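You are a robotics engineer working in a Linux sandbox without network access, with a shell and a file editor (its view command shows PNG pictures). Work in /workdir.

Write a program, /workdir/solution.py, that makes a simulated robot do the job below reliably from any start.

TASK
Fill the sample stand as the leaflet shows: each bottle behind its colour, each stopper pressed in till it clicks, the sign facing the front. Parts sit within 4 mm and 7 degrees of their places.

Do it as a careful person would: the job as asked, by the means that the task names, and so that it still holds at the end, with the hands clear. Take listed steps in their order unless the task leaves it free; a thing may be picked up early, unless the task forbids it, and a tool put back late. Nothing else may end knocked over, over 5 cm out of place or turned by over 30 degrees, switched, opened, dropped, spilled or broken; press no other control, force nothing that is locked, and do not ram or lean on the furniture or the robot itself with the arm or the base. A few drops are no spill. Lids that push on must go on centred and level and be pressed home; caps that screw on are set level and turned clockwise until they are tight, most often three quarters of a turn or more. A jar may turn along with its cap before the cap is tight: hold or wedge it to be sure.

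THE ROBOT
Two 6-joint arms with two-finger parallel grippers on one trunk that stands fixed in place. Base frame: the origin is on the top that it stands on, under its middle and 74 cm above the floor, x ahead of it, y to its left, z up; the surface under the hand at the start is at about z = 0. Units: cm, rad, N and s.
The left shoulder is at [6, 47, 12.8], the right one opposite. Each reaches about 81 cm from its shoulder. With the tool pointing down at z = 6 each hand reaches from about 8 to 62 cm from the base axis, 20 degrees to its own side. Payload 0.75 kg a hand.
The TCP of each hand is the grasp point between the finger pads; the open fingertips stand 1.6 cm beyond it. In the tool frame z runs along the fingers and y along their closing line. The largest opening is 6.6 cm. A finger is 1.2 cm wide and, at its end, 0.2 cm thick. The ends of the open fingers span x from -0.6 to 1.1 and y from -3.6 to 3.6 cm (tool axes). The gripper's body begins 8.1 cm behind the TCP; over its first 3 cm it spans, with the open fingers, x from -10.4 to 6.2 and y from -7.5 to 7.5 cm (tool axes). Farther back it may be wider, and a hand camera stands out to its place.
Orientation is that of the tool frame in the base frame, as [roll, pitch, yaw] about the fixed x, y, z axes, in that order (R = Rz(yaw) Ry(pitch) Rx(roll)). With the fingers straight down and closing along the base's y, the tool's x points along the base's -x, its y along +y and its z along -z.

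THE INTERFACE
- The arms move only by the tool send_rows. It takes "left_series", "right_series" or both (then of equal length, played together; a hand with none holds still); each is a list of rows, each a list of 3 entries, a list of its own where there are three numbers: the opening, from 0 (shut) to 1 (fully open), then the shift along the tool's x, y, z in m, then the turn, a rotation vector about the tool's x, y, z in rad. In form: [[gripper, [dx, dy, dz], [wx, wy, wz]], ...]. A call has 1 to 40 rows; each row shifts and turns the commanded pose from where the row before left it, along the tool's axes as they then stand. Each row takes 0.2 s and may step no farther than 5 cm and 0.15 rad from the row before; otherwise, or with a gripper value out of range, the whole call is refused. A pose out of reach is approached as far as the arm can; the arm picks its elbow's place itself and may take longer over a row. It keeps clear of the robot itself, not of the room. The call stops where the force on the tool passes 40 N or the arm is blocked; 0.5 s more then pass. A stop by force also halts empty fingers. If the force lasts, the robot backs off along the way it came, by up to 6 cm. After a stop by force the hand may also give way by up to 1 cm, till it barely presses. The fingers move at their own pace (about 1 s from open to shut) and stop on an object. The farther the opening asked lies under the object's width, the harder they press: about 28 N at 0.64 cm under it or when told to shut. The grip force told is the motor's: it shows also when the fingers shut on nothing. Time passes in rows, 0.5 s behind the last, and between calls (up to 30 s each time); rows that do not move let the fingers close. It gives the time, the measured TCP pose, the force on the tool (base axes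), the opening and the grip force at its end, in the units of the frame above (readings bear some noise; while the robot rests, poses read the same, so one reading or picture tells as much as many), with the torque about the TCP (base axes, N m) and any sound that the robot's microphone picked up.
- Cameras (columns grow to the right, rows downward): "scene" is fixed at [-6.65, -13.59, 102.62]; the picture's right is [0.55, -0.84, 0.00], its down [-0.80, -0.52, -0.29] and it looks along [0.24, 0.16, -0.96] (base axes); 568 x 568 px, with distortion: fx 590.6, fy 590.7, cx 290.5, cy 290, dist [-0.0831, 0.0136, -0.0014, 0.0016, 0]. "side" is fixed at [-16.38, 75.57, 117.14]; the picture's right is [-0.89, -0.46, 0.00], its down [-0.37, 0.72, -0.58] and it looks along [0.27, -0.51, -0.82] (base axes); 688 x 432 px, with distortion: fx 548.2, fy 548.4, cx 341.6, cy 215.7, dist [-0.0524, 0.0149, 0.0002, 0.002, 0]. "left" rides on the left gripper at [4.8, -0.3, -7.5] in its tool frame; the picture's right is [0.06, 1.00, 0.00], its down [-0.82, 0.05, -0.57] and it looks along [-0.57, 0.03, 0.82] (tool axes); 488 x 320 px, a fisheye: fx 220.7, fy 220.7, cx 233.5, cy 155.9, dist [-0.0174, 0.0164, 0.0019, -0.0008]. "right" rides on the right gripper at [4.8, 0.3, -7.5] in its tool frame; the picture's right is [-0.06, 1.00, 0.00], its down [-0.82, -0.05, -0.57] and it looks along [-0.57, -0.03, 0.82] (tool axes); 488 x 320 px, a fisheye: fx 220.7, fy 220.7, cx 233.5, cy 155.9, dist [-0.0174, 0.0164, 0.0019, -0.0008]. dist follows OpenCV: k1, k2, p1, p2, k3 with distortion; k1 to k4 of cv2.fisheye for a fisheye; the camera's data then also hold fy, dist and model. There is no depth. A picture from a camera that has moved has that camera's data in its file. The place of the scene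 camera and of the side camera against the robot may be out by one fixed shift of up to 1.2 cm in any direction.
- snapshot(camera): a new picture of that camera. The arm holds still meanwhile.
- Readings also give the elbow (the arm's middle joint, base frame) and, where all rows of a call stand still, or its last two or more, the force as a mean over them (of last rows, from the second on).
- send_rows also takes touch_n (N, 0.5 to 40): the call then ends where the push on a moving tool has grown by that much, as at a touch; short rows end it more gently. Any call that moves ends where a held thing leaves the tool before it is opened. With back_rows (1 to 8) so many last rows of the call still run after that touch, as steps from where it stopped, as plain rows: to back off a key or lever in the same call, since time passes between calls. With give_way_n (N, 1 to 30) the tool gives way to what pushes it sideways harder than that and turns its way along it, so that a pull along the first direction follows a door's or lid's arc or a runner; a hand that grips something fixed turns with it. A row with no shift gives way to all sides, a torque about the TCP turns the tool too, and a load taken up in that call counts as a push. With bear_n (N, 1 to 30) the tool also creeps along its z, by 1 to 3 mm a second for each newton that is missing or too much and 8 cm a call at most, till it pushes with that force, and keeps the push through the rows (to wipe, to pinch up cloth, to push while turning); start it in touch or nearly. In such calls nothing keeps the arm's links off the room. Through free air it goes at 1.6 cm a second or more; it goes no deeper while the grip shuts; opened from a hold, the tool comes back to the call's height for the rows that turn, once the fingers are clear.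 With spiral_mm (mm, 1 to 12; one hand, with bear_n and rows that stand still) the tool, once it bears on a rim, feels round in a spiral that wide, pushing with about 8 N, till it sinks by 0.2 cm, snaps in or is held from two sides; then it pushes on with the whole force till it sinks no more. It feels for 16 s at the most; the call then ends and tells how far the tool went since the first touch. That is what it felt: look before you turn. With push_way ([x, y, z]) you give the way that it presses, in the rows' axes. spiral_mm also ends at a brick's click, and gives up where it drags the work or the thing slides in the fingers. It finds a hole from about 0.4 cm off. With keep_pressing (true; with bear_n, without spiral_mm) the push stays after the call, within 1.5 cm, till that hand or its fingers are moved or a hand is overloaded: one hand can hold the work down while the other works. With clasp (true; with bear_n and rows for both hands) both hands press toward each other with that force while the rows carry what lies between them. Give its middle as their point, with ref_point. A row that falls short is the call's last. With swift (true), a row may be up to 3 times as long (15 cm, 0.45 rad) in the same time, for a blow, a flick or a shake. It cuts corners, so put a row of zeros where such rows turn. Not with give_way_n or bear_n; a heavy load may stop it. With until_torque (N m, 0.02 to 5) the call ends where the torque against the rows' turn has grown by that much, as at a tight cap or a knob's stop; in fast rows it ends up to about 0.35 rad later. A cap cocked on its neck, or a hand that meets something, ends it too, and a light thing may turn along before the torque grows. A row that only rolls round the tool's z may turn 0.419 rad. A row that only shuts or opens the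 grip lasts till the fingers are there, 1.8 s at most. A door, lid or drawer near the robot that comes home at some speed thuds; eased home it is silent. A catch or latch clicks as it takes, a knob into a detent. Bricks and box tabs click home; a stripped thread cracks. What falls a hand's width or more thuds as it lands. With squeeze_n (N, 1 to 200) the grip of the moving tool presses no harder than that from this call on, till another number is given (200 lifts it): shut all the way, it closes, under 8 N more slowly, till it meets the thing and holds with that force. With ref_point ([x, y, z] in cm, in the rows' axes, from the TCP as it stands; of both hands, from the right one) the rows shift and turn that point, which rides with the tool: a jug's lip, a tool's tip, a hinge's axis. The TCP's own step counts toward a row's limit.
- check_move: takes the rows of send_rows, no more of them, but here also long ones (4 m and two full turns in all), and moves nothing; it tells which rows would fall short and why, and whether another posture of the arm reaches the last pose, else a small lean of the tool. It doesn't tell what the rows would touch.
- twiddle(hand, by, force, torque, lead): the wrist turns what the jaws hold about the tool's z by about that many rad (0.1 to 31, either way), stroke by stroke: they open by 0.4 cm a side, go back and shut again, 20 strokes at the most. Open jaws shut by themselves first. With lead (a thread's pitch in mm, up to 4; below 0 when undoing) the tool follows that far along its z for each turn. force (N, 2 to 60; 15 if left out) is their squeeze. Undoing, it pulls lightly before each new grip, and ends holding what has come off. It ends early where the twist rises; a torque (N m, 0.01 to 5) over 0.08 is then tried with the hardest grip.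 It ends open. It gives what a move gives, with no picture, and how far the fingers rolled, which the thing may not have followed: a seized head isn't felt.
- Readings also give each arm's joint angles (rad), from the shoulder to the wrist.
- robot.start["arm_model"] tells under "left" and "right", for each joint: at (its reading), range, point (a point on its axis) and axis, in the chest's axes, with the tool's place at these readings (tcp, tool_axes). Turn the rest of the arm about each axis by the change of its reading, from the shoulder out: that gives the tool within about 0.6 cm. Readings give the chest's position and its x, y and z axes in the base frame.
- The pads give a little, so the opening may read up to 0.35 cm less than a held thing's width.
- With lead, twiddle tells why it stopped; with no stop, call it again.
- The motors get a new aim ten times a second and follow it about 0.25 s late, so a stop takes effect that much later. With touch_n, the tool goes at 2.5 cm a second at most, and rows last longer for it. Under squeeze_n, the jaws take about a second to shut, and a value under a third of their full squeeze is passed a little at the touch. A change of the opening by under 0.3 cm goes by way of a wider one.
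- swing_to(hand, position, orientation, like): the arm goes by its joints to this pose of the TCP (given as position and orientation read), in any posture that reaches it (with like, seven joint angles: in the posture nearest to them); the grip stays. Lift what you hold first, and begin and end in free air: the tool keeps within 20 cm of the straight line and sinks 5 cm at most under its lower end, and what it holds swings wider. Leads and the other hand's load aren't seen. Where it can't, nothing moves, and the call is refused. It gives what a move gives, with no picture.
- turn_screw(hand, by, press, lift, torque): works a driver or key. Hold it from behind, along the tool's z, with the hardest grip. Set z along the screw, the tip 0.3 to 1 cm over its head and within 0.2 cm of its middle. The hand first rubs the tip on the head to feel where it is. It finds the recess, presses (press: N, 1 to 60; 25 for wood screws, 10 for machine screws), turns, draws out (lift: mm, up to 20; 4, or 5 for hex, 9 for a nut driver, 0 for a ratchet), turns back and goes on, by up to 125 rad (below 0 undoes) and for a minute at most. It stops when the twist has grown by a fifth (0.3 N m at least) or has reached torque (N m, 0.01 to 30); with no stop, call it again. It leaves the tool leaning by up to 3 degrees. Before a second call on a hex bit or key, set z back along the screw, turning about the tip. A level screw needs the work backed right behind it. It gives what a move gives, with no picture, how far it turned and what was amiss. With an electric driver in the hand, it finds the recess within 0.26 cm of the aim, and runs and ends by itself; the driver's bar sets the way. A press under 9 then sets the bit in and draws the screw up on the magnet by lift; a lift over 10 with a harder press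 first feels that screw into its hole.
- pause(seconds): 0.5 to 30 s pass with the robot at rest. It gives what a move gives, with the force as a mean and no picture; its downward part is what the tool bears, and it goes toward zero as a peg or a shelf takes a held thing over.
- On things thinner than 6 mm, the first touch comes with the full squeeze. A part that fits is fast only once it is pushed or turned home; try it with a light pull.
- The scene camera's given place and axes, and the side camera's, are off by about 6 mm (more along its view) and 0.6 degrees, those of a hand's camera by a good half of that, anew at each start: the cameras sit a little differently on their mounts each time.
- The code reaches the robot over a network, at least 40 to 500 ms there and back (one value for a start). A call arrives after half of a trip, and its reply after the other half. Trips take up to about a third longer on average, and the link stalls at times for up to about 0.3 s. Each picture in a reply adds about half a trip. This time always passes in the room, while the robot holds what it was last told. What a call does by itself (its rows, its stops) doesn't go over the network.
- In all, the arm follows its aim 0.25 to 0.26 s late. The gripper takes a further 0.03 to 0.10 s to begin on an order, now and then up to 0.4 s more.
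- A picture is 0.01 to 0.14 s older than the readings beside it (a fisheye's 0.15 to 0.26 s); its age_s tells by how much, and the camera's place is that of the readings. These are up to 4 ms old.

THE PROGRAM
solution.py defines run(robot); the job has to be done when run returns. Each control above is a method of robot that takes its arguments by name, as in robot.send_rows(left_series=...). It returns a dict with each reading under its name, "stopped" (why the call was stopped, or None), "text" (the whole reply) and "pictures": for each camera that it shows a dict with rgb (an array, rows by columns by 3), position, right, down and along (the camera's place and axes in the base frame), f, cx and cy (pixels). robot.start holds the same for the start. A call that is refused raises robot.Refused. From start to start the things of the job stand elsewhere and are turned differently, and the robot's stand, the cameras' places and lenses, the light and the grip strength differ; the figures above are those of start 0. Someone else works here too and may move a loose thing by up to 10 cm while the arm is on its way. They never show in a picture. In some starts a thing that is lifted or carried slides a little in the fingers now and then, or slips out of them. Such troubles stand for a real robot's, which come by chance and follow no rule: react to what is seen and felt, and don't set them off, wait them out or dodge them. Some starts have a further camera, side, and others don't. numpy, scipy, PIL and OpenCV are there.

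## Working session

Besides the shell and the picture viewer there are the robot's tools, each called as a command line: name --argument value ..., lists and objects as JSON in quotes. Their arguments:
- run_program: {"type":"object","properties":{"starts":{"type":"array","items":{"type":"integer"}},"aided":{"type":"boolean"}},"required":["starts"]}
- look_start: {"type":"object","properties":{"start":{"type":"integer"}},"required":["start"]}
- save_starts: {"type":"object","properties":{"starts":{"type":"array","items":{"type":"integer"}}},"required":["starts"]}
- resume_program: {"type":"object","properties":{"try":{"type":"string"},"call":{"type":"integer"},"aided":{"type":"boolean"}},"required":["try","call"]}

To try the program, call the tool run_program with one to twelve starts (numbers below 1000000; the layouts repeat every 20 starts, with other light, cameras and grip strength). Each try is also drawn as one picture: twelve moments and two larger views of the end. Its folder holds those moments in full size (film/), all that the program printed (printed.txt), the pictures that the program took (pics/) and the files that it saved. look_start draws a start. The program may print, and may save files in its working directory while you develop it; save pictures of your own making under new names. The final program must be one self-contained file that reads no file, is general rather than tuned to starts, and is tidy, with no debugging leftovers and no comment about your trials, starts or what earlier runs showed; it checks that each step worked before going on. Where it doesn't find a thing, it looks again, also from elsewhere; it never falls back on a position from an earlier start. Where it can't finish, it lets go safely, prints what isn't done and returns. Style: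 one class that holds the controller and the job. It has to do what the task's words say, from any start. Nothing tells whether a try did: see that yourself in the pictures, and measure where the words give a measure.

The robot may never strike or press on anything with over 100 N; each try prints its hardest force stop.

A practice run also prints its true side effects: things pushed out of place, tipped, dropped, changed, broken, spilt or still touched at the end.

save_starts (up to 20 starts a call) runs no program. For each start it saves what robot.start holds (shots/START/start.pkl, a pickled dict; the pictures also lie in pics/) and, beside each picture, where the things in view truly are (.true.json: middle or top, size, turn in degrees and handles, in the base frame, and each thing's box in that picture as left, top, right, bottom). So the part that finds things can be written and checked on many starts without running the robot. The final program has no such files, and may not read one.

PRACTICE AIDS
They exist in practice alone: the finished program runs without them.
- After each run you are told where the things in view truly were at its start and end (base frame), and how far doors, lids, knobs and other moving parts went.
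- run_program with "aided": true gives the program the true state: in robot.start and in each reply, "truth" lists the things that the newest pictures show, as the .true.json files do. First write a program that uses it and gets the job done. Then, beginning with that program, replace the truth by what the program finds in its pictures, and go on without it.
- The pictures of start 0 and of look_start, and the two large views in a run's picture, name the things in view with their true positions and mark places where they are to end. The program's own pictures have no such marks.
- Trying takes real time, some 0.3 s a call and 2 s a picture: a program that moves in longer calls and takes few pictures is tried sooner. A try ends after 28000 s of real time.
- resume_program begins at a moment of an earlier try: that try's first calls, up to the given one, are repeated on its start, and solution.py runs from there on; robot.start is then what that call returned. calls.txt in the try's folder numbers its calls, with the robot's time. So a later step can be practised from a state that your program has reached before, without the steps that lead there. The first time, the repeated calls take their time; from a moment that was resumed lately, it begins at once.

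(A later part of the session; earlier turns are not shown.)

```bash
cd /workdir; ls; ls dev; wc -l src/*.py; cat src/a_geom.py src/b_cam.py
```

```text
__pycache__
dev
old
pics
runs
shots
solution.py
src
start0
v
base.py
build.sh
c1.py
drop.py
e1.py
e2.py
e3.py
e4.py
e5.py
e6.py
ed.py
err.pkl
f1.py
f2.py
f3.py
f4.py
fing.pkl
fitdims.py
fits.pkl
g1.py
g2.py
k0.py
kin.py
lay.py
mock.py
mont.py
off.py
q1.py
q10.py
q11.py
q12.py
q2.py
q20.py
q21.py
q22.py
q23.py
q24.py
q25.py
q3.py
q4.py
q5.py
q6.py
q7.py
q8.py
q9.py
rec.py
rp.py
shotviews.py
st.py
sum.py
t1.py
t10.py
t2.py
t3.py
t4.py
t5.py
t6.py
t7.py
t8.py
t9.py
vis.py
vw.py
wrap.py
x1.py
  280 src/a_geom.py
  198 src/b_cam.py
  293 src/c_models.py
  352 src/d_see.py
  211 src/e_move.py
  144 src/f_plan.py
  378 src/g_job.py
 1856 total
"""Fill the sample stand: six bottles, six stoppers and the sign, in the leaflet's order.

Lengths are in cm and angles in rad; poses are 4 x 4 matrices in the base frame.
The arms read some degrees off, so one Kalman filter learns their joint offsets and
the camera mounts together with the poses of all things, from edges in the pictures.
A part that no single hand can take all the way is passed on: bottles and stoppers
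by way of a free spot on the table, the sign from hand to hand.
"""
from itertools import islice

import cv2
import numpy as np
from scipy.spatial.transform import Rotation

HANDS = ('left', 'right')
OTHER = {'left': 'right', 'right': 'left'}
SIDE = {'left': 1, 'right': -1}
X, Y, Z = np.eye(3)
inv = np.linalg.inv
norm = np.linalg.norm


# ------------------------------------------------------------------ poses

def turn(vector):
    return cv2.Rodrigues(np.asarray(vector, float))[0]


def frame(place=(0, 0, 0), axes=np.eye(3)):
    pose = np.eye(4)
    pose[:3, :3], pose[:3, 3] = axes, place
    return pose


def twist(x):
    return frame(x[:3], turn(x[3:]))


def untwist(pose):
    return np.r_[pose[:3, 3], Rotation.from_matrix(pose[:3, :3]).as_rotvec()]


def adjoint(pose):
    axes = pose[:3, :3]
    return np.block([[axes, np.cross(pose[:3, 3], axes.T).T], [np.zeros((3, 3)), axes]])


def flat(x, y, yaw=0.0, z=0.0):
    return frame((x, y, z), turn(yaw * Z))


def raised(pose, height):
    return frame(height * Z) @ pose


def apply(pose, points):
    """Points moved by one pose, or by each of a stack of poses."""
    shift = pose[:, None, :3, 3] if pose.ndim == 3 else pose[:3, 3]
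    return np.asarray(points) @ np.swapaxes(pose[..., :3, :3], -1, -2) + shift


def unit(vectors):
    return vectors / (norm(vectors, axis=-1, keepdims=True) + 1e-12)


def wrap(angle):
    return (angle + np.pi) % (2 * np.pi) - np.pi


def heading(vector):
    return np.arctan2(vector[1], vector[0])


def yaw_of(pose):
    return np.arctan2(-pose[0, 1], pose[1, 1])


def tilt_of(pose):
    return np.arccos(np.clip(pose[2, 2], -1, 1))


def circle(count):
    return np.arange(count) * 2 * np.pi / count


def ring(count):
    return np.c_[np.cos(circle(count)), np.sin(circle(count)), np.zeros(count)]


def grid(*axes):
    return np.stack(np.meshgrid(*axes, indexing='ij'), -1).reshape(-1, len(axes)).astype(float)


def line(start, end, step=2.0, angle=0.12):
    shift = end[:3, 3] - start[:3, 3]
    change = untwist(inv(start) @ end)[3:]
    count = int(max(norm(shift) / step, norm(change) / angle)) + 1
    return [frame(start[:3, 3] + share * shift, start[:3, :3] @ turn(share * change))
            for share in np.arange(1, count + 1) / count]


# ------------------------------------------------------------------ solids

def block(half, low, high, pose=np.eye(4), radius=0.0):
    """An upright box whose upright edges are rounded by the radius."""
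    return pose @ frame((low + high) / 2 * Z), np.array([*half, (high - low) / 2]), radius


def post(radius, low, high, pose=np.eye(4)):
    return block((radius, radius), low, high, pose, radius)


def rod(start, end, radius):
    along = unit(end - start)
    across = unit(np.cross(along, (0.01, 0.02, 1)))
    return post(radius, -2, norm(end - start) + 2, frame(start, np.c_[across, np.cross(along, across), along]))


def moved(pose, solids):
    return [(pose @ place, half, radius) for place, half, radius in solids]


def skin(solids):
    """Points over the surface of the solids."""
    parts = []
    for pose, half, radius in solids:
        if radius:
            points = np.vstack([radius * ring(10) + z * Z for z in np.linspace(-half[2], half[2], 4)])
        else:
            points = grid(*[np.linspace(-size, size, int(size) + 2) for size in half])
        parts.append(apply(pose, points))
    return np.vstack(parts)


def grounded(axes, solids):
    """The pose with these axes at which the solids rest on the table, round the origin."""
    points = apply(frame(axes=axes), skin(solids))
    return frame(-np.r_[points[:, :2].mean(0), points[:, 2].min()], axes)


def distance(points, solids, limit=6.0):
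    """Signed distance of each point from the nearest solid, up to the limit."""
    nearest = np.full(points.shape[:-1], limit)
    low, high = points.reshape(-1, 3).min(0), points.reshape(-1, 3).max(0)
    for pose, half, radius in solids:
        extent = abs(pose[:3, :3]) @ half + limit
        if np.any(pose[:3, 3] + extent < low) or np.any(pose[:3, 3] - extent > high):
            continue
        x, y, z = np.moveaxis(abs((points - pose[:3, 3]) @ pose[:3, :3]) - half + (radius, radius, 0), -1, 0)
        side = np.hypot(np.maximum(x, 0), np.maximum(y, 0)) + np.minimum(np.maximum(x, y), 0) - radius
        outside = np.hypot(np.maximum(side, 0), np.maximum(z, 0))
        nearest = np.minimum(nearest, outside + np.minimum(np.maximum(side, z), 0))
    return nearest


def blocked(eye, points, solids):
    """Which of the points a solid hides from the eye."""
    hidden = np.zeros(len(points), bool)
    end = 1 - 0.25 / norm(points - eye, axis=1)
    for pose, half, radius in solids:
        if radius:
            pose = pose @ flat(0, 0, heading((eye - pose[:3, 3]) @ pose[:3, :3]))
        start, way = (eye - pose[:3, 3]) @ pose[:3, :3], (points - eye) @ pose[:3, :3] + 1e-9
        size = half + (0.1, 0.1, 0)
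        a, b = (-size - start) / way, (size - start) / way
        enter, leave = np.minimum(a, b).max(1), np.maximum(a, b).min(1)
        hidden |= (enter < leave) & (enter > 0) & (enter < end)
    return hidden


# ------------------------------------------------------------------ arm and hand

UPPER_ARM, FOREARM, HAND_LENGTH, WRIST_REACH = np.array([5.955, 0, 30.0]), 30.0, 19.97, 60.1
JOINT_MIN = np.array([-2.6, -1.7, 0.42, -2.9, 0.15, -2.95])
JOINT_MAX = np.array([2.6, 1.19, 3.05, 2.9, 2.15, 2.95])
COMFORT = np.array([0.3, 0.3, 0.85, 0.4, 0.4, 0.6, 0.3, 0.15, 0.3, 0.4, 0.3, 0.6])     # margins to these limits
FULL_OPENING = 6.6
PAD = np.array([0.27, 0, 1.0])      # where the fingers press, in the tool frame
ARM_BASE = [post(11.5, 0, 1.5), post(7.0, 1.5, 8), post(6.0, 8, 17), block((7, 5), 0, 6, frame(-13 * X))]
BASE_GUARD = [post(11.5, 0, 8), post(8.6, 0, 19)]       # within this the robot may refuse a pose
TRUNK = post(5.5, 0, 23)
GRIPPER = [block((5.1, 7.5), -12.5, -8.1, frame(1.1 * X)), block((3.8, 3.0), -14.5, -8.1, frame(-7.7 * X)),
           block((1.5, 1.5), -9, -7, frame(4.8 * X))]
# Rows of z, least and greatest x, and how far a finger's faces lie outside the opening there.
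FINGER = ((1.6, -0.2, 0.8, 0, 0.45), (0.6, -0.5, 1.1, 0.1, 0.8), (-0.5, -0.9, 1.3, 0.2, 1.2),
          (-1.6, -1.3, 1.5, 0.3, 1.7), (-2.8, -1.7, 1.9, 0.4, 2.9), (-4.3, -2.2, 2.1, 0.6, 4.0),
          (-6.2, -2.8, 2.3, 0.8, 4.2))


def tool(place, yaw, lean=0.0):
    """Fingers down, the camera looking toward yaw, the fingertips leaning that way."""
    return frame(place, turn(yaw * Z) @ turn(-lean * Y) @ np.diag([-1.0, 1, -1]))


def pinch(place, yaw, lean):
    """The tool's pose with its pads at the place."""
    return tool(place, yaw, lean) @ frame(-PAD)


def viewpoint(point, yaw, reach, slant):
    """The tool's pose with the camera seeing the point clear of the fingers, at a slant from straight down."""
    eye = point - reach * turn(yaw * Z) @ (np.sin(slant), 0, -np.cos(slant))
    return tool(eye, yaw, slant - 0.35) @ frame((-4.8, 0, 7.5))


def forward(hand, q):
    """Tool pose, elbow and wrist for six joint angles, measured from the shoulder."""
    sign = -SIDE[hand]
    axes = turn(sign * q[0] * Z) @ turn(q[1] * Y)
    elbow = axes @ UPPER_ARM
    axes = axes @ turn(q[2] * Y)
    wrist = elbow + FOREARM * axes[:, 2]
    axes = axes @ turn(sign * q[3] * Z) @ turn(q[4] * Y) @ turn(sign * q[5] * Z)
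    return frame(wrist + HAND_LENGTH * axes[:, 2], axes), elbow, wrist


def backward(hand, pose):
    """Elbow-up joint angles for a tool pose measured from the shoulder."""
    sign = -SIDE[hand]
    wrist = pose[:3, 3] - HAND_LENGTH * pose[:3, 2]
    upper, crank = norm(UPPER_ARM), np.arctan2(UPPER_ARM[0], UPPER_ARM[2])
    cosine = (wrist @ wrist - upper ** 2 - FOREARM ** 2) / (2 * upper * FOREARM)
    bend = np.arccos(np.clip(cosine, -1, 1))
    waist = heading(wrist)
    lift = (np.arctan2(norm(wrist[:2]), wrist[2]) - crank
            - np.arctan2(FOREARM * np.sin(bend), upper + FOREARM * np.cos(bend)))
    rest = (turn(waist * Z) @ turn((lift + bend + crank) * Y)).T @ pose[:3, :3]
    return np.array([sign * waist, lift, bend + crank, sign * heading(rest[:, 2]),
                     tilt_of(rest), sign * np.arctan2(rest[2, 1], -rest[2, 0])])


def within_limits(hand, pose):
    """The nearest pose, measured from the shoulder, that the arm can take."""
    wrist = apply(pose, -HAND_LENGTH * Z)
    pose = frame(-max(norm(wrist) - WRIST_REACH, 0) * unit(wrist)) @ pose
    return forward(hand, np.clip(backward(hand, pose), JOINT_MIN, JOINT_MAX))[0]


def fingers(opening):
    return [block((x, y / 2), low, high, frame(side * (opening + y) / 2 * Y))
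            for side in (-1, 1) for x, y, low, high in ((1.3, 1.4, -1.6, 1.6), (2.5, 4.2, -8.1, -1.6))]


def hand_points(opening):
    """Points over the fingers and the gripper, in the tool frame, and the room that each needs."""
    points = [skin(GRIPPER), grid([-3, 3], [-3, 3], [-15, -18, -21])]
    for z, low, high, inner, outer in FINGER:
        across = opening / 2 + np.linspace(inner, outer, 3)
        points.append(grid(np.linspace(low, high, 3), np.r_[across, -across], [z]))
    points = np.vstack(points)
    return points, np.interp(points[:, 2], (-8, 0.6, 1.6), (0.8, 0.25, 0.1))


def rows(poses, opening):
    """The rows of a series that leads from pose to pose."""
    steps = [untwist(inv(a) @ b) for a, b in zip(poses, poses[1:])]
    return [[float(np.clip(opening / FULL_OPENING, 0, 1)), (step[:3] / 100).tolist(), step[3:].tolist()]
            for step in steps]


def arc(start, end, pivot):
    """Poses from start to end that swing round the pivot and never turn the wrist through its stop."""
    def polar(pose):
        wrist = pose[:3, 3] - HAND_LENGTH * pose[:3, 2] - pivot
        return np.array([heading(wrist), norm(wrist[:2]), wrist[2], wrap(yaw_of(pose) - heading(wrist))])

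    first, way = polar(start), polar(end) - polar(start)
    lean = [turn(-yaw_of(pose) * Z) @ pose[:3, :3] for pose in (start, end)]
    change = Rotation.from_matrix(lean[0].T @ lean[1]).as_rotvec()
    length = norm([way[0] * (first[1] + max(way[1], 0)), way[1], way[2]]) + HAND_LENGTH * norm(change)
    count = int(max(length / 3.0, (abs(way[0] + way[3]) + norm(change)) / 0.13)) + 1
    poses = []
    for share in np.arange(1, count + 1) / count:
        bearing, radius, z, yaw = first + share * way
        axes = turn((bearing + yaw) * Z) @ lean[0] @ turn(share * change)
        wrist = pivot + (radius * np.cos(bearing), radius * np.sin(bearing), z)
        poses.append(frame(wrist + HAND_LENGTH * axes[:, 2], axes))
    return poses


# ------------------------------------------------------------------ pictures

# Colours as they look once the picture is balanced on the table top.
RGB = {name: np.array(colour, float) for name, colour in {
    'table': (75, 125, 112), 'wood': (165, 142, 82), 'dark': (40, 36, 28), 'paper': (166, 180, 159),
    'purple': (66, 42, 52), 'tray': (100, 97, 73), 'cork': (125, 96, 60), 'plug': (165, 155, 120),
    'glass': (135, 165, 155),
    'red patch': (190, 78, 60), 'yellow patch': (217, 212, 60), 'orange patch': (215, 142, 50),
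    'green patch': (74, 138, 81), 'brown patch': (118, 84, 58), 'black patch': (62, 69, 64),
    'red label': (125, 57, 46), 'yellow label': (132, 128, 28), 'orange label': (148, 90, 23),
    'green label': (51, 96, 53), 'brown label': (79, 57, 38), 'black label': (46, 53, 49),
    'red spice': (104, 107, 89), 'yellow spice': (148, 148, 95), 'orange spice': (170, 139, 87),
    'green spice': (134, 121, 91), 'brown spice': (122, 108, 91), 'black spice': (90, 97, 87)}.items()}


def camera_pose(picture):
    axes = np.c_[picture['right'], picture['down'], picture['along']]
    return frame(picture['position'], Rotation.from_matrix(axes).as_matrix())


def project(view, points):
    """Pixels of points that are given in the camera's frame."""
    a, b, depth = np.moveaxis(points, -1, 0)
    k = view['dist']
    if view['model'] == 'fisheye':
        radius = np.hypot(a, b) + 1e-9
        angle = np.arctan2(radius, depth)
        t = np.minimum(angle, 1.5) ** 2
        scale = angle * (1 + t * (k[0] + t * (k[1] + t * (k[2] + t * k[3])))) / radius
        x, y = a * scale, b * scale
    else:
        a, b = a / np.maximum(depth, 1e-3), b / np.maximum(depth, 1e-3)
        t = np.minimum(a * a + b * b, 1.5)
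        scale = 1 + t * (k[0] + t * (k[1] + t * k[4]))
        x = a * scale + 2 * k[2] * a * b + k[3] * (t + 2 * a * a)
        y = b * scale + k[2] * (t + 2 * b * b) + 2 * k[3] * a * b
    return np.stack([view['f'] * x + view['cx'], view['fy'] * y + view['cy']], -1)


def cells(view, poses, points):
    """Row and column indices of the points, placed by each pose; those outside fall on the border."""
    where = project(view, apply(inv(view['pose']) @ poses, points))
    where = np.clip(where + 0.5, 0, np.subtract(view['free'].shape[::-1], 1)).astype(int)
    return where[..., 1], where[..., 0]


def sample(image, where):
    """Bilinear samples of an image at a rows x columns x 2 array of pixels."""
    where = where.astype(np.float32)
    return cv2.remap(image, where[..., 0], where[..., 1], cv2.INTER_LINEAR)


def table_gain(view, points):
    """The gain per channel that gives the table top, which most of the points show, its usual colour, or None."""
    rgb, where = cv2.blur(view['rgb'], (5, 5)).astype(float), cells(view, np.eye(4)[None], points)
    shown = rgb[where][view['free'][where] > 0]
    if len(shown) < 40:
        return None
    red, green, blue = np.moveaxis(rgb * RGB['table'] / (np.median(shown, axis=0) + 1), -1, 0)
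    teal = (green > 1.25 * red) & (blue > 1.12 * red) & (blue > 0.68 * green) & (green > 45)
    return RGB['table'] / np.median(rgb[teal], axis=0) if teal.mean() > 0.02 else None


def tint(rgb):
    """Two numbers for the hue and one, of little weight, for the brightness."""
    log = np.log(np.asarray(rgb, np.float32) + 12)
    return np.stack([log[..., 0] - log[..., 1] + 0.06, log[..., 2] - log[..., 1] + 0.1, 0.2 * log.mean(-1)], -1)


def likeness(view, colour):
    """From 0 to 1, how much each pixel looks like the named colour; a burnt-out channel may be brighter."""
    if colour not in view['likeness']:
        image, burnt, wanted = view['image'], view['burnt'], tint(RGB[colour])
        light = np.sum(image * ~burnt, -1) / (~burnt @ RGB[colour] + 1)
        shown = tint(np.maximum(image, burnt * light[..., None] * RGB[colour]))
        tolerance = 0.11 + 0.3 * norm(wanted[:2])
        view['likeness'][colour] = np.exp(-np.sum((shown - wanted) ** 2, -1) / tolerance ** 2)
    return view['likeness'][colour]


def rate(view, marks, poses):
    """How well the picture shows coloured marks at each pose: near 1 if all match, below 0 if none.

    marks lists (points, colour, weight); a negative weight asks for any other colour."""
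    total = np.zeros(len(poses))
    for points, colour, weight in marks:
        evidence = (likeness(view, colour) - 0.35) * (view['free'] > 0)
        total += weight * evidence[cells(view, poses, points)].mean(1)
    return total / sum(0.65 * weight if weight > 0 else -0.35 * weight for _, _, weight in marks)


def covered(view, centre, solids):
    """A mask of the pixels round the centre in which the solids hide the table."""
    floor, mask = square(centre, 16, 0.2), np.zeros_like(view['free'])
    mask[cells(view, np.eye(4)[None], floor[blocked(view['pose'][:3, 3], floor, solids)])] = 1
    return cv2.dilate(mask, np.ones((5, 5))) > 0


def evidence(view, colours, grounds, free):
    """For each of a thing's colours, an image that is 1 where it shows, 0 at its other colours and -1 on the ground.

    grounds gives, for each colour of the ground, the mask in which it is to be expected."""
    tints = tint(view['image'])
    weights = np.array([mask * np.exp(-np.sum((tints - tint(RGB[colour])) ** 2, -1) / 0.04) + 1e-20
                        for colour, mask in {**dict.fromkeys(colours, 1), **grounds}.items()])
    shares = weights[:len(colours)] / weights.sum(0)
    return dict(zip(colours, (shares + shares.sum(0) - 1) * free))


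def facing(poses, eye):
    """The poses, turned about their z until their x faces the eye."""
    x, y, _ = np.einsum('ni,nij->jn', eye - poses[:, :3, 3], poses[:, :3, :3])
    spin = np.tile(np.eye(4), (len(poses), 1, 1))
    spin[:, :3, :3] = Rotation.from_rotvec(np.outer(np.arctan2(y, x), Z)).as_matrix()
    return poses @ spin


def scatter(places, attitudes):
    """Every attitude (a pose) shifted to every place."""
    poses = np.repeat(np.array(attitudes)[None], len(places), 0)
    poses[:, :, :3, 3] += places[:, None]
    return poses.reshape(-1, 4, 4)


def square(centre, reach, step):
    """Places on the table round a centre; the reach may differ along x and y."""
    counts = np.round(np.broadcast_to(reach, 2) / step)
    return grid(*[middle + step * np.arange(-count, count + 1) for middle, count in zip(centre, counts)], [0])


def jostle(poses, step, angles):
    """The poses, each shifted a step every level way and turned on the spot by each angle."""
    turned = np.repeat(poses[None], len(angles), 0)
    turned[:, :, :3, :3] = np.array([turn(angle * Z) for angle in angles])[:, None] @ poses[:, :3, :3]
    return scatter(step * square((0, 0), 1, 1), turned.reshape(-1, 4, 4))


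def edges(points, along, outward, step, purity=0.6, weight=1.0):
    """Rows of place, direction, outward direction, outward step of colour, purity and weight.

    The purity is how closely the step in the picture has to match."""
    points = np.asarray(points, float)
    parts = [np.broadcast_to(part, points.shape) for part in (points, along, outward, unit(np.array(step, float)))]
    return np.c_[np.hstack(parts), np.full(len(points), purity), np.full(len(points), weight)]


def seek_edges(view, seen, model, width):
    """For each edge point in sight, the matching colour step within width pixels, if any."""
    place = project(view, apply(seen, model[:, :3]))
    along = project(view, apply(seen, model[:, :3] + 0.01 * model[:, 3:6])) - place
    outward = project(view, apply(seen, model[:, :3] + 0.01 * model[:, 6:9])) - place
    normal = unit(np.c_[along[:, 1], -along[:, 0]])
    normal *= np.where(np.sum(normal * outward, 1) < 0, -1, 1)[:, None]
    steps = np.arange(-width - 1, width + 1.01, 0.5)
    track = place[:, None] + steps[None, :, None] * normal[:, None]
    free = sample(view['free'], track) > 250
    profile = sample(view['image'], track)
    slope = profile[:, 2:] - profile[:, :-2]
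    match = np.einsum('nsc,nc->ns', slope, model[:, 9:12])
    match = np.where(match > model[:, 12:13] * norm(slope, axis=2), match, 0.3 * match)
    peak = (match[:, 1:-1] >= match[:, 2:]) & (match[:, 1:-1] > match[:, :-2]) & free[:, :-4] & free[:, 4:]
    rank = peak * np.sqrt(np.maximum(match[:, 1:-1], 0)) * np.exp(-0.5 * (steps[2:-2] / width) ** 2)
    rows, k = np.arange(len(model)), rank.argmax(1)
    a, b, c = match[rows, k], match[rows, k + 1], match[rows, k + 2]
    offset = steps[k + 2] + 0.25 * (a - c) / np.minimum(a - 2 * b + c, -1e-6)
    visible = free[:, len(steps) // 2]
    return visible, visible & peak[rows, k] & (b > 2), place + offset[:, None] * normal, normal


def fit_edges(view, seen, spread, outline, widths, start):
    """Fit a thing's pose in the camera's frame, which is expected with a covariance in its own frame.

    outline(eye) gives the edges that show from the eye; they are sought round the pose start.
    Returns how many edge points fit, their share of those in sight, the pose and its covariance."""
    prior, x = inv(spread), untwist(inv(seen) @ start)
    for width in widths:
        pose = seen @ twist(x)
        model = outline(inv(pose)[:3, 3])
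        if len(model) < 8:
            return 0, 0.0, seen, spread
        visible, found, target, normal = seek_edges(view, pose, model, width)
        if found.sum() < 8:
            return 0, 0.0, seen, spread
        points, target, normal = model[found, :3], target[found], normal[found]
        for _ in range(3):
            local = apply(seen @ twist(x), points)
            place = project(view, local)
            miss = np.sum((place - target) * normal, 1)
            slope = np.stack([np.sum((project(view, local + 1e-3 * d) - place) * normal, 1)
                              for d in seen[:3, :3].T], 1) * 1e3
            jacobian = np.c_[slope, np.cross(points @ turn(x[3:]).T, slope)]
            weight = model[found, 13] / (1 + (miss / (0.22 * width)) ** 2) / (0.25 * width ** 2)
            information = jacobian.T @ (jacobian * weight[:, None]) + prior
            x = x - np.linalg.solve(information, jacobian.T @ (weight * miss) + prior @ x)
    good = int(np.sum(abs(miss) < np.maximum(1, 0.05 * norm(slope, axis=1))))
    return good, good / visible.sum(), seen @ twist(x), inv(information)
```

```bash
cd /workdir; cat src/c_models.py
```

```text
# ------------------------------------------------------------------ the things
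# Each thing's frame lies under its middle, z up; the front of the stand and the sign is toward -y.

BOTTLES = ('red', 'yellow', 'orange', 'green', 'brown', 'black')
STOPPERS = tuple(f'stopper {number}' for number in range(1, 7))
PARTS = BOTTLES + STOPPERS + ('sign',)
KIND = {**{name: name for name in ('stand', 'tray', 'leaflet', 'holder', 'sign')},
        **dict.fromkeys(BOTTLES, 'bottle'), **dict.fromkeys(STOPPERS, 'stopper')}
ROUND = ('bottle', 'stopper')

STAND_TOP, STAND_HALF = 4.0, (16.38, 5.12)
HOLES = np.c_[5.2 * (np.arange(6) - 2.5), np.full(6, -0.6), np.zeros(6)]
HOLE_FLOOR, HOLE_RADIUS, PATCH_Y, PATCH_HALF = 1.4, 1.91, -3.85, (2.0, 0.85)
SLOT_FLOOR, SLOT_Y, SLOT_HALF = 2.05, 3.61, (10.06, 0.435)
SIGN_HALF = np.array([10.0, 0.4, 7.25])
TRAY_SEATS = grid([-5.5, 0, 5.5], [-2.8, 2.8], [0.7])
STOPPER_SEAT = 7.1                  # above the foot of its bottle
LEAFLET_FACE = frame(-9.65 * Y, turn(-0.468 * X))
SOLIDS = {
    'stand': [block((16.5, 5.2), 0, STAND_TOP)],
    'tray': [block((8.3, 5.5), 0, 1.8)],
    'holder': [block((11.6, 2.0), 0, 2.4)],
    'leaflet': [block((21.5, 3), 0, 30, LEAFLET_FACE @ frame(2.5 * Y))],
    'sign': [block(SIGN_HALF[:2], 0, 2 * SIGN_HALF[2])],
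    'bottle': [post(1.7, 0, 6.7), post(1.25, 6.7, 8.2)],
    'stopper': [post(0.9, 0, 1.1), post(1.35, 1.1, 2.6)]}
CORE = {'stand': (0, 2.2, STAND_TOP), 'tray': (0, 0, 1.8), 'leaflet': (0, -4, 11), 'sign': (0, 0, 14),
        'bottle': (0, 0, 5.5), 'stopper': (0, 0, 2.3)}
RESTS = {**dict.fromkeys(('stand', 'leaflet'), [flat(0, 0, yaw) for yaw in circle(64)]),
         **dict.fromkeys(('tray', 'sign'), [flat(0, 0, yaw) for yaw in circle(48)[:24]]),
         **dict.fromkeys(ROUND, [np.eye(4)])}
RESTS['sign'] = [raised(pose, 0.45) for pose in RESTS['sign']]
FALLEN = {kind: [flat(0, 0, yaw) @ grounded(turn(tilt * Y), SOLIDS[kind])
                 for tilt in tilts for yaw in circle(24 if 0 < tilt < 3 else 1)]
          for kind, tilts in (('bottle', (0, np.pi, np.pi / 2)), ('stopper', (0, np.pi, np.pi / 2, 1.03)))}
SUPPORTS = {'stand': ('wood', STAND_TOP), 'tray': ('tray', 1.4)}       # colour and height
LEAST_EDGES = {'stand': 32, 'sign': 25, 'bottle': 20, 'stopper': 12}
LEAST_SHARE = {'stand': 0.5, 'sign': 0.4, 'bottle': 0.42, 'stopper': 0.5}
SURE_SHARE = 0.55                   # of the edges of a thing that is found anew
FINGER_LINES = np.array([[(0.628, 0, 1.481), (-0.112, 0, 1.488)],
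                         [(-0.112, 0, 1.488), (-2.704, 0.726, -5.7)],
                         [(0.858, 0.121, 1.6), (1.697, 1.973, -2.6)]])
GLASS = np.array([0.3, 0.5, 0.8])   # the step of colour into glass
FROM_CORK, FROM_PURPLE = (-0.5, 0.5, 0.7), (-0.35, 0.9, 0.05)


def rectangle(x, y, z, half, spacing):
    """Points round a level rectangle, with their directions and outward directions."""
    points, outward = [], []
    for axis, other in ((0, 1), (1, 0)):
        count = int(2 * half[other] / spacing) + 1
        for side in (-1, 1):
            for share in (np.arange(count) + 0.5) / count * 2 - 1:
                out = side * np.eye(3)[axis]
                points.append((x, y, z) + half[axis] * out + share * (half[other] - 0.15) * np.eye(3)[other])
                outward.append(out)
    return np.array(points), np.cross(Z, outward), np.array(outward)


def hoop(radius, z, count=32):
    """Points round a level circle, with their directions and outward directions."""
    return radius * ring(count) + z * Z, np.cross(Z, ring(count)), ring(count)


def band(radius, angles, heights):
    return np.array([(radius * np.cos(angle), radius * np.sin(angle), z) for angle in angles for z in heights])


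def toward(model, eye):
    """For each edge point, the cosine between its outward direction and the way to the eye."""
    return np.sum(unit(eye - model[:, :3]) * model[:, 6:9], 1)


def belt(eye, radius, z, outward, step, **options):
    """The part in sight of an edge round a cylinder."""
    model = edges(*hoop(radius, z), step, **options)
    model = model[toward(model, eye) > 0.08]
    model[:, 6:9] = outward
    return model


def flanks(eye, radius, low, high, step, **options):
    """The two straight outlines of a cylinder."""
    spread = np.arccos(min(radius / (norm(eye[:2]) + 1e-9), 1))
    parts = []
    for angle in (heading(eye) - spread, heading(eye) + spread):
        points = band(radius, [angle], np.arange(low, high, 0.35))
        parts.append(edges(points, Z, band(1, [angle], [0]), step, **options))
    return np.vstack(parts)[:None if spread > 0.7 else 0]


STAND_PRINT = np.vstack(
    [edges(hole + hoop(HOLE_RADIUS, STAND_TOP, 20)[0], *hoop(1, 0, 20)[1:], RGB['wood'] - RGB['dark'], weight=0.3)
     for hole in HOLES]
    + [edges(*rectangle(hole[0], PATCH_Y, STAND_TOP, PATCH_HALF, 0.5), RGB['wood'] - RGB[colour + ' patch'])
       for hole, colour in zip(HOLES, BOTTLES)]
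    + [edges(*rectangle(0, SLOT_Y, STAND_TOP, SLOT_HALF, 0.7), RGB['wood'] - RGB['dark'])])
STAND_RIM = edges(*rectangle(0, 0, STAND_TOP, STAND_HALF, 0.8), RGB['table'] - RGB['wood'], weight=0.6)


def stand_outline(eye):
    return np.vstack([STAND_PRINT, STAND_RIM[toward(STAND_RIM, eye) < 0]])


def bottle_outline(eye, colour):
    label, spice = RGB[colour + ' label'], RGB[colour + ' spice']
    parts = [belt(eye, 1.722, 2.76, -Z, spice - label), belt(eye, 1.722, 5.67, Z, spice - label),
             flanks(eye, 1.722, 3.0, 5.6, RGB['table'] - label, purity=0.2),
             belt(eye, 1.71, 0.34, -Z, unit(RGB['table'] - spice) + unit(RGB['dark'] - spice), purity=0.2)]
    if unit(eye - 8.2 * Z)[2] > 0.5:
        parts += [edges(*hoop(1.26, 8.18), -GLASS, weight=0.6), edges(*hoop(0.996, 8.18), GLASS, weight=0.6)]
    else:
        parts.append(flanks(eye, 1.26, 7.1, 8.1, -GLASS))
    return np.vstack(parts)


def stopper_outline(eye):
    parts = [flanks(eye, 1.355, 1.25, 2.4, FROM_CORK, purity=0)]
    for radius, z, side in ((1.35, 2.49, 1), (1.34, 1.065, -1)):
        rim = edges(*hoop(radius, z), FROM_CORK, purity=0)
        parts.append(rim[toward(rim, eye) * side * (eye[2] - z) < 0])
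    return np.vstack(parts)


SIGN_LABEL = edges(*[part @ turn(-np.pi / 2 * X) for part in rectangle(0, 11.71, SIGN_HALF[1], (9.72, 2.41), 0.8)],
                   RGB['purple'] - RGB['paper'])


def sign_outline(eye):
    """The edges of the board that have the background beside them and, from the front, those of its label."""
    middle = SIGN_HALF[2] * Z
    parts = [SIGN_LABEL] if unit(eye - middle)[1] < -0.3 else []
    for axis in range(3):
        a, b = (axis + 1) % 3, (axis + 2) % 3
        for side_a, side_b in grid([-1, 1], [-1, 1]):
            shown = [side * (eye - middle)[k] > SIGN_HALF[k] for k, side in ((a, side_a), (b, side_b))]
            if shown[0] != shown[1]:
                out_a, out_b = side_a * np.eye(3)[a], side_b * np.eye(3)[b]
                along = np.linspace(-1, 1, int(4 * SIGN_HALF[axis]) + 3) * (SIGN_HALF[axis] - 0.2)
                points = middle + SIGN_HALF * (out_a + out_b) + np.outer(along, np.eye(3)[axis])
                parts.append(edges(points, np.eye(3)[axis], out_b if shown[0] else out_a, FROM_PURPLE, purity=0))
    model = np.vstack(parts)
    return model[abs(np.sum(unit(eye - model[:, :3]) * model[:, 3:6], 1)) < 0.93]


def finger_lines(opening, side):
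    return (FINGER_LINES + opening / 2 * Y) * (1, side, 1)


def mask_hand(view, mount, opening):
    """Take the fingers and the rim of the lens out of the free part of a hand camera's picture."""
    rows, columns = np.indices(view['free'].shape)
    view['free'][np.hypot(columns - view['cx'], rows - view['cy']) > 1.08 * view['f']] = 0
    for side in (-1, 1):
        (tip, corner), (_, root), (_, knuckle) = project(view, apply(inv(mount), finger_lines(opening, side)))
        outside = view['cx'] + side * 300
        shape = np.int32([tip, corner, root, (root[0], 400), (outside, 400), (outside, knuckle[1] - 18),
                          knuckle + (side * 15, -6), knuckle])
        cv2.fillPoly(view['free'], [shape], 0)
        cv2.polylines(view['free'], [shape], True, 0, 7)


def finger_outline(opening):
    parts = []
    for side in (-1, 1):
        shares = (np.linspace(0.2, 0.8, 6), np.linspace(0.05, 0.9, 22), np.linspace(0.06, 0.8, 18))
        for (a, b), share, outward in zip(finger_lines(opening, side), shares, (-side * Y, -side * Y, X)):
            parts.append(edges(a + share[:, None] * (b - a), b - a, outward, (1, 1.2, 1)))
    return np.vstack(parts)


OUTLINES = {'stand': stand_outline, 'sign': sign_outline, **dict.fromkeys(STOPPERS, stopper_outline),
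            **{colour: lambda eye, colour=colour: bottle_outline(eye, colour) for colour in BOTTLES}}

# Coloured marks by which things are searched for; the x of a round thing faces the camera.
MARKS = {
    'stand': [(grid(hole[0] + np.array([-1.2, 0, 1.2]), PATCH_Y + np.array([-0.3, 0.3]), [STAND_TOP]),
               colour + ' patch', 0.5) for hole, colour in zip(HOLES, BOTTLES)]
    + [(np.vstack([grid(np.linspace(-15.6, 15.6, 13), [2.2], [STAND_TOP]),
                   grid(np.linspace(-15.6, 15.6, 7), [-2.2, -0.6], [STAND_TOP]),
                   grid([-15, -12.5, 12.5, 15], [4.2], [STAND_TOP])]), 'wood', 3),
       (np.vstack([HOLES + STAND_TOP * Z, grid(np.linspace(-9, 9, 7), [SLOT_Y], [STAND_TOP])]), 'wood', -0.6),
       (rectangle(0, 0, 2.0, (19, 7.7), 4)[0], 'wood', -1.2)],
    'tray': [(np.vstack([grid([-7.6, -2.75, 2.75, 7.6], [-4.8, -1.5, 1.5, 4.8], [1.8]),
                         grid([-5.5, 0, 5.5], [0], [1.8])]), 'tray', 2),
             (TRAY_SEATS + 2.5 * Z, 'cork', 0.7),
             (rectangle(0, 0, 0.9, (9.6, 6.8), 3)[0], 'table', 1.5)],
    'leaflet': [(apply(LEAFLET_FACE, grid(np.linspace(-20, 20, 9), [0], [1, 5, 12, 20, 28])), 'paper', 2),
                (apply(LEAFLET_FACE, grid([-22, 22], [0], [2, 6, 10])), 'paper', -1),
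                (grid(np.linspace(-20, 20, 9), [-10.6], [0]), 'table', 1)],
    'sign': [(grid(np.linspace(-9.4, 9.4, 7), [0], [3.5, 6, 8.3, 14.3]), 'purple', 3),
             (np.vstack([grid([-10.7, 10.7], [0], [4, 8, 12, 14]),
                         grid(np.linspace(-9, 9, 5), [-1.4, 1.4], [2.4])]), 'purple', -1.5),
             (grid(np.linspace(-11, 11, 6), [-1.4, 1.4], [2.4]), 'table', -1)],
    **dict.fromkeys(STOPPERS, [(np.vstack([hoop(1.0, 2.6, 8)[0], hoop(0.4, 2.6, 4)[0]]), 'cork', 2),
                               (band(1.9, np.linspace(1.2, 5.08, 8), [2.6]), 'cork', -1.5),
                               (band(2.0, np.linspace(-0.8, 0.8, 3), [1.1]), 'cork', -0.5)]),
    **{colour: [(band(1.7, np.linspace(-0.9, 0.9, 5), [3.4, 5.0]), colour + ' label', 2),
                (np.vstack([band(1.5, np.linspace(-1.2, 1.2, 5), [6.3]), band(1.7, [-0.5, 0.5], [1.6])]),
                 colour + ' spice', 2),
                (band(2.4, [-1.5, 1.5], [1.5, 4, 6.5]), 'table', 0.8)] for colour in BOTTLES}}
PRINT_MARKS = [(grid(np.linspace(-8, 8, 9), [0], [9.8, 11.2, 12.8]), 'purple', -1)]


# Radius, top and colour of each section of a round part, from the foot up.
SECTIONS = {**dict.fromkeys(STOPPERS, [(0.85, 1.1, 'plug'), (1.35, 2.6, 'cork')]),
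            **{colour: [(1.7, 2.76, colour + ' spice'), (1.7, 5.67, colour + ' label'),
                        (1.7, 6.7, colour + ' spice'), (1.25, 8.2, 'glass')] for colour in BOTTLES}}


def coat(name, eye):
    """Points that are spread evenly over what the eye sees of a round part, and their colours."""
    radii, tops, colours = zip(*SECTIONS[name])
    sight = unit(tops[-1] / 2 * Z - eye)
    across = unit(np.cross(sight, (0.01, 0.02, 1)))
    span, depths = (np.linspace(-1, 1, count) * (tops[-1] / 2 + 0.6) for count in (21, 50))
    rays = tops[-1] / 2 * Z + grid(span, span, depths) @ [across, np.cross(sight, across), sight]
    section = np.searchsorted((0, *tops), rays[:, 2])
    inside = (norm(rays[:, :2], axis=1) < np.take((0, *radii, 0), section)).reshape(-1, len(depths))
    first = (inside & (inside.cumsum(1) == 1)).ravel()
    return [(rays[first & (section == k + 1)], colour) for k, colour in enumerate(colours)]


def resemblance(views, name, poses):
    """How many points of a round part the pictures bear out, at each of some nearby poses of one attitude."""
    return np.mean([sum(view['evidence'][colour][cells(view, poses, points)].sum(1)
                        for points, colour in coat(name, apply(inv(poses[len(poses) // 2]), view['pose'][:3, 3])))
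                    for view in views], 0)


def faced(view, pose):
    """The sign's pose, turned round if its print is not on the side that was taken for its front."""
    printed = rate(view, PRINT_MARKS, pose[None])[0] > 0
    return pose if printed == (apply(inv(pose), view['pose'][:3, 3])[1] < 0) else pose @ flat(0, 0, np.pi)


def picture_noise(name, seen):
    """The covariance of one picture's fit; the sign's distance shows poorly, and so does its face if seen edge-on."""
    spread = np.diag([0.04] * 3 + [0.001] * 3) ** 2
    if name == 'sign':
        sight = np.r_[inv(seen)[:3, 3] - SIGN_HALF[2] * Z, 0, 0, 0]
        spread += np.outer(sight, sight) * 0.025 ** 2
        spread += np.diag([0.6, 0, 0.6, 0, 0.05, 0]) ** 2 * (abs(unit(sight)[1]) < 0.2)
    return spread


# ------------------------------------------------------------------ how the parts are handled

SEATS = {**{colour: ('stand', frame(hole + HOLE_FLOOR * Z)) for colour, hole in zip(BOTTLES, HOLES)},
         **{stopper: (colour, frame(STOPPER_SEAT * Z)) for stopper, colour in zip(STOPPERS, BOTTLES)},
         'sign': ('stand', frame((0, SLOT_Y, SLOT_FLOOR)))}
DEPTH = {'bottle': STAND_TOP - HOLE_FLOOR, 'stopper': 1.1, 'sign': STAND_TOP - SLOT_FLOOR}
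MIDDLE = {'bottle': 4.1, 'stopper': 1.3, 'sign': SIGN_HALF[2]}
PAD_HEIGHT = {'bottle': 4.8, 'stopper': 2.05, 'sign': 12.3}
LYING_PADS = {'bottle': (4.8, 2.0), 'stopper': (2.05,)}
PICK_RISE = {'bottle': 5.2, 'stopper': 2.4, 'sign': 4.0}    # from the grip up to where the fingers are clear
OPENING = {'bottle': 5.0, 'stopper': 4.4, 'sign': 3.0}
WIDTH = {'bottle': (2.9, 3.7), 'stopper': (2.2, 2.9), 'sign': (0.5, 1.0)}
CLEAR_HEIGHT = 13.0     # of a part's foot over the filled stand
SETTLE_RISE, PUSH_LENGTH = 2.0, 9.0
LEANS, LYING_LEANS = (0, 0.2, 0.35, 0.5, 0.6, -0.2, -0.4), (0, 0.3, 0.55, 0.75, 0.95, -0.3, -0.55, -0.7)
SIGN_GRIPS = [pinch((x, 0, PAD_HEIGHT['sign']), yaw, lean)
              for x, yaw, lean in grid((-8.3, -6, -4, -2, 0, 2, 4, 6, 8.3), (0, np.pi), (-0.3, 0, 0.25, 0.45, 0.65))]
MEETINGS = [flat(x, y, yaw, 14.0) for x, y, yaw in grid((20, 28), (-7, 0, 7), circle(12))]
PASSING_COST, LAYING_COST = 2.5, 10.0
LAID = {kind: [grounded(turn(side * tilt * Y), SOLIDS[kind]) for side in (-1, 1)]
        for kind, tilt in (('bottle', np.pi / 2), ('stopper', 1.9))}     # an inverted stopper tips over from here
SLIDES = [frame(PAD + (x, 0, z), turn(pitch * Y)) @ frame(-PAD)
          for x, z, pitch in ((0, 0.7, 0), (0, 1.4, 0), (0, -0.7, 0), (0.7, 0, 0), (-0.7, 0, 0),
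                              (0, 0, 0.2), (0, 0, -0.2), (0, 0, 0.4), (0, 0, -0.4))]
SIGN_LEANS = (-0.07, -0.035, 0, 0.035, 0.07)        # that the slot allows
FEET = {**dict.fromkeys(ROUND, np.zeros((1, 3))), 'sign': grid([-7, 7], [0], [0])}
CALIBRATION_VIEWS = ((0, 30, 0.45), (0.9, 26, 0.35), (-0.9, 26, 0.35), (0, 23, 0.8), (0.5, 30, 0.7), (-0.5, 30, 0.7))
LOOKOUTS = np.array([(42, 45, 0), (42, 18, 0), (12, 20, 0), (20, 62, 0), (25, -5, 0)])


def awkwardness(held):
    """A cost for holding a part aslant or off its middle."""
    grip = inv(held)
    return 2.5 * tilt_of(grip @ np.diag([1, -1, -1, 1])) ** 2 + 0.025 * norm(apply(grip, PAD)[:2]) ** 2


def centred(held, kind):
    """A part's pose in the tool frame once the fingers have squared and centred it."""
    if kind in ROUND:
        change = np.cross(held[:3, 2], unit(held[:3, 2] * (1, 0, 1)))
        held = held @ flat(0, 0, -np.arctan2(held[1, 0], held[1, 1]))
    else:
        change = np.cross(held[:3, 1], np.sign(held[1, 1]) * Y)
    held = frame(PAD, turn(change)) @ frame(-PAD) @ held
    return frame(-held[1, 3] * Y) @ held
```

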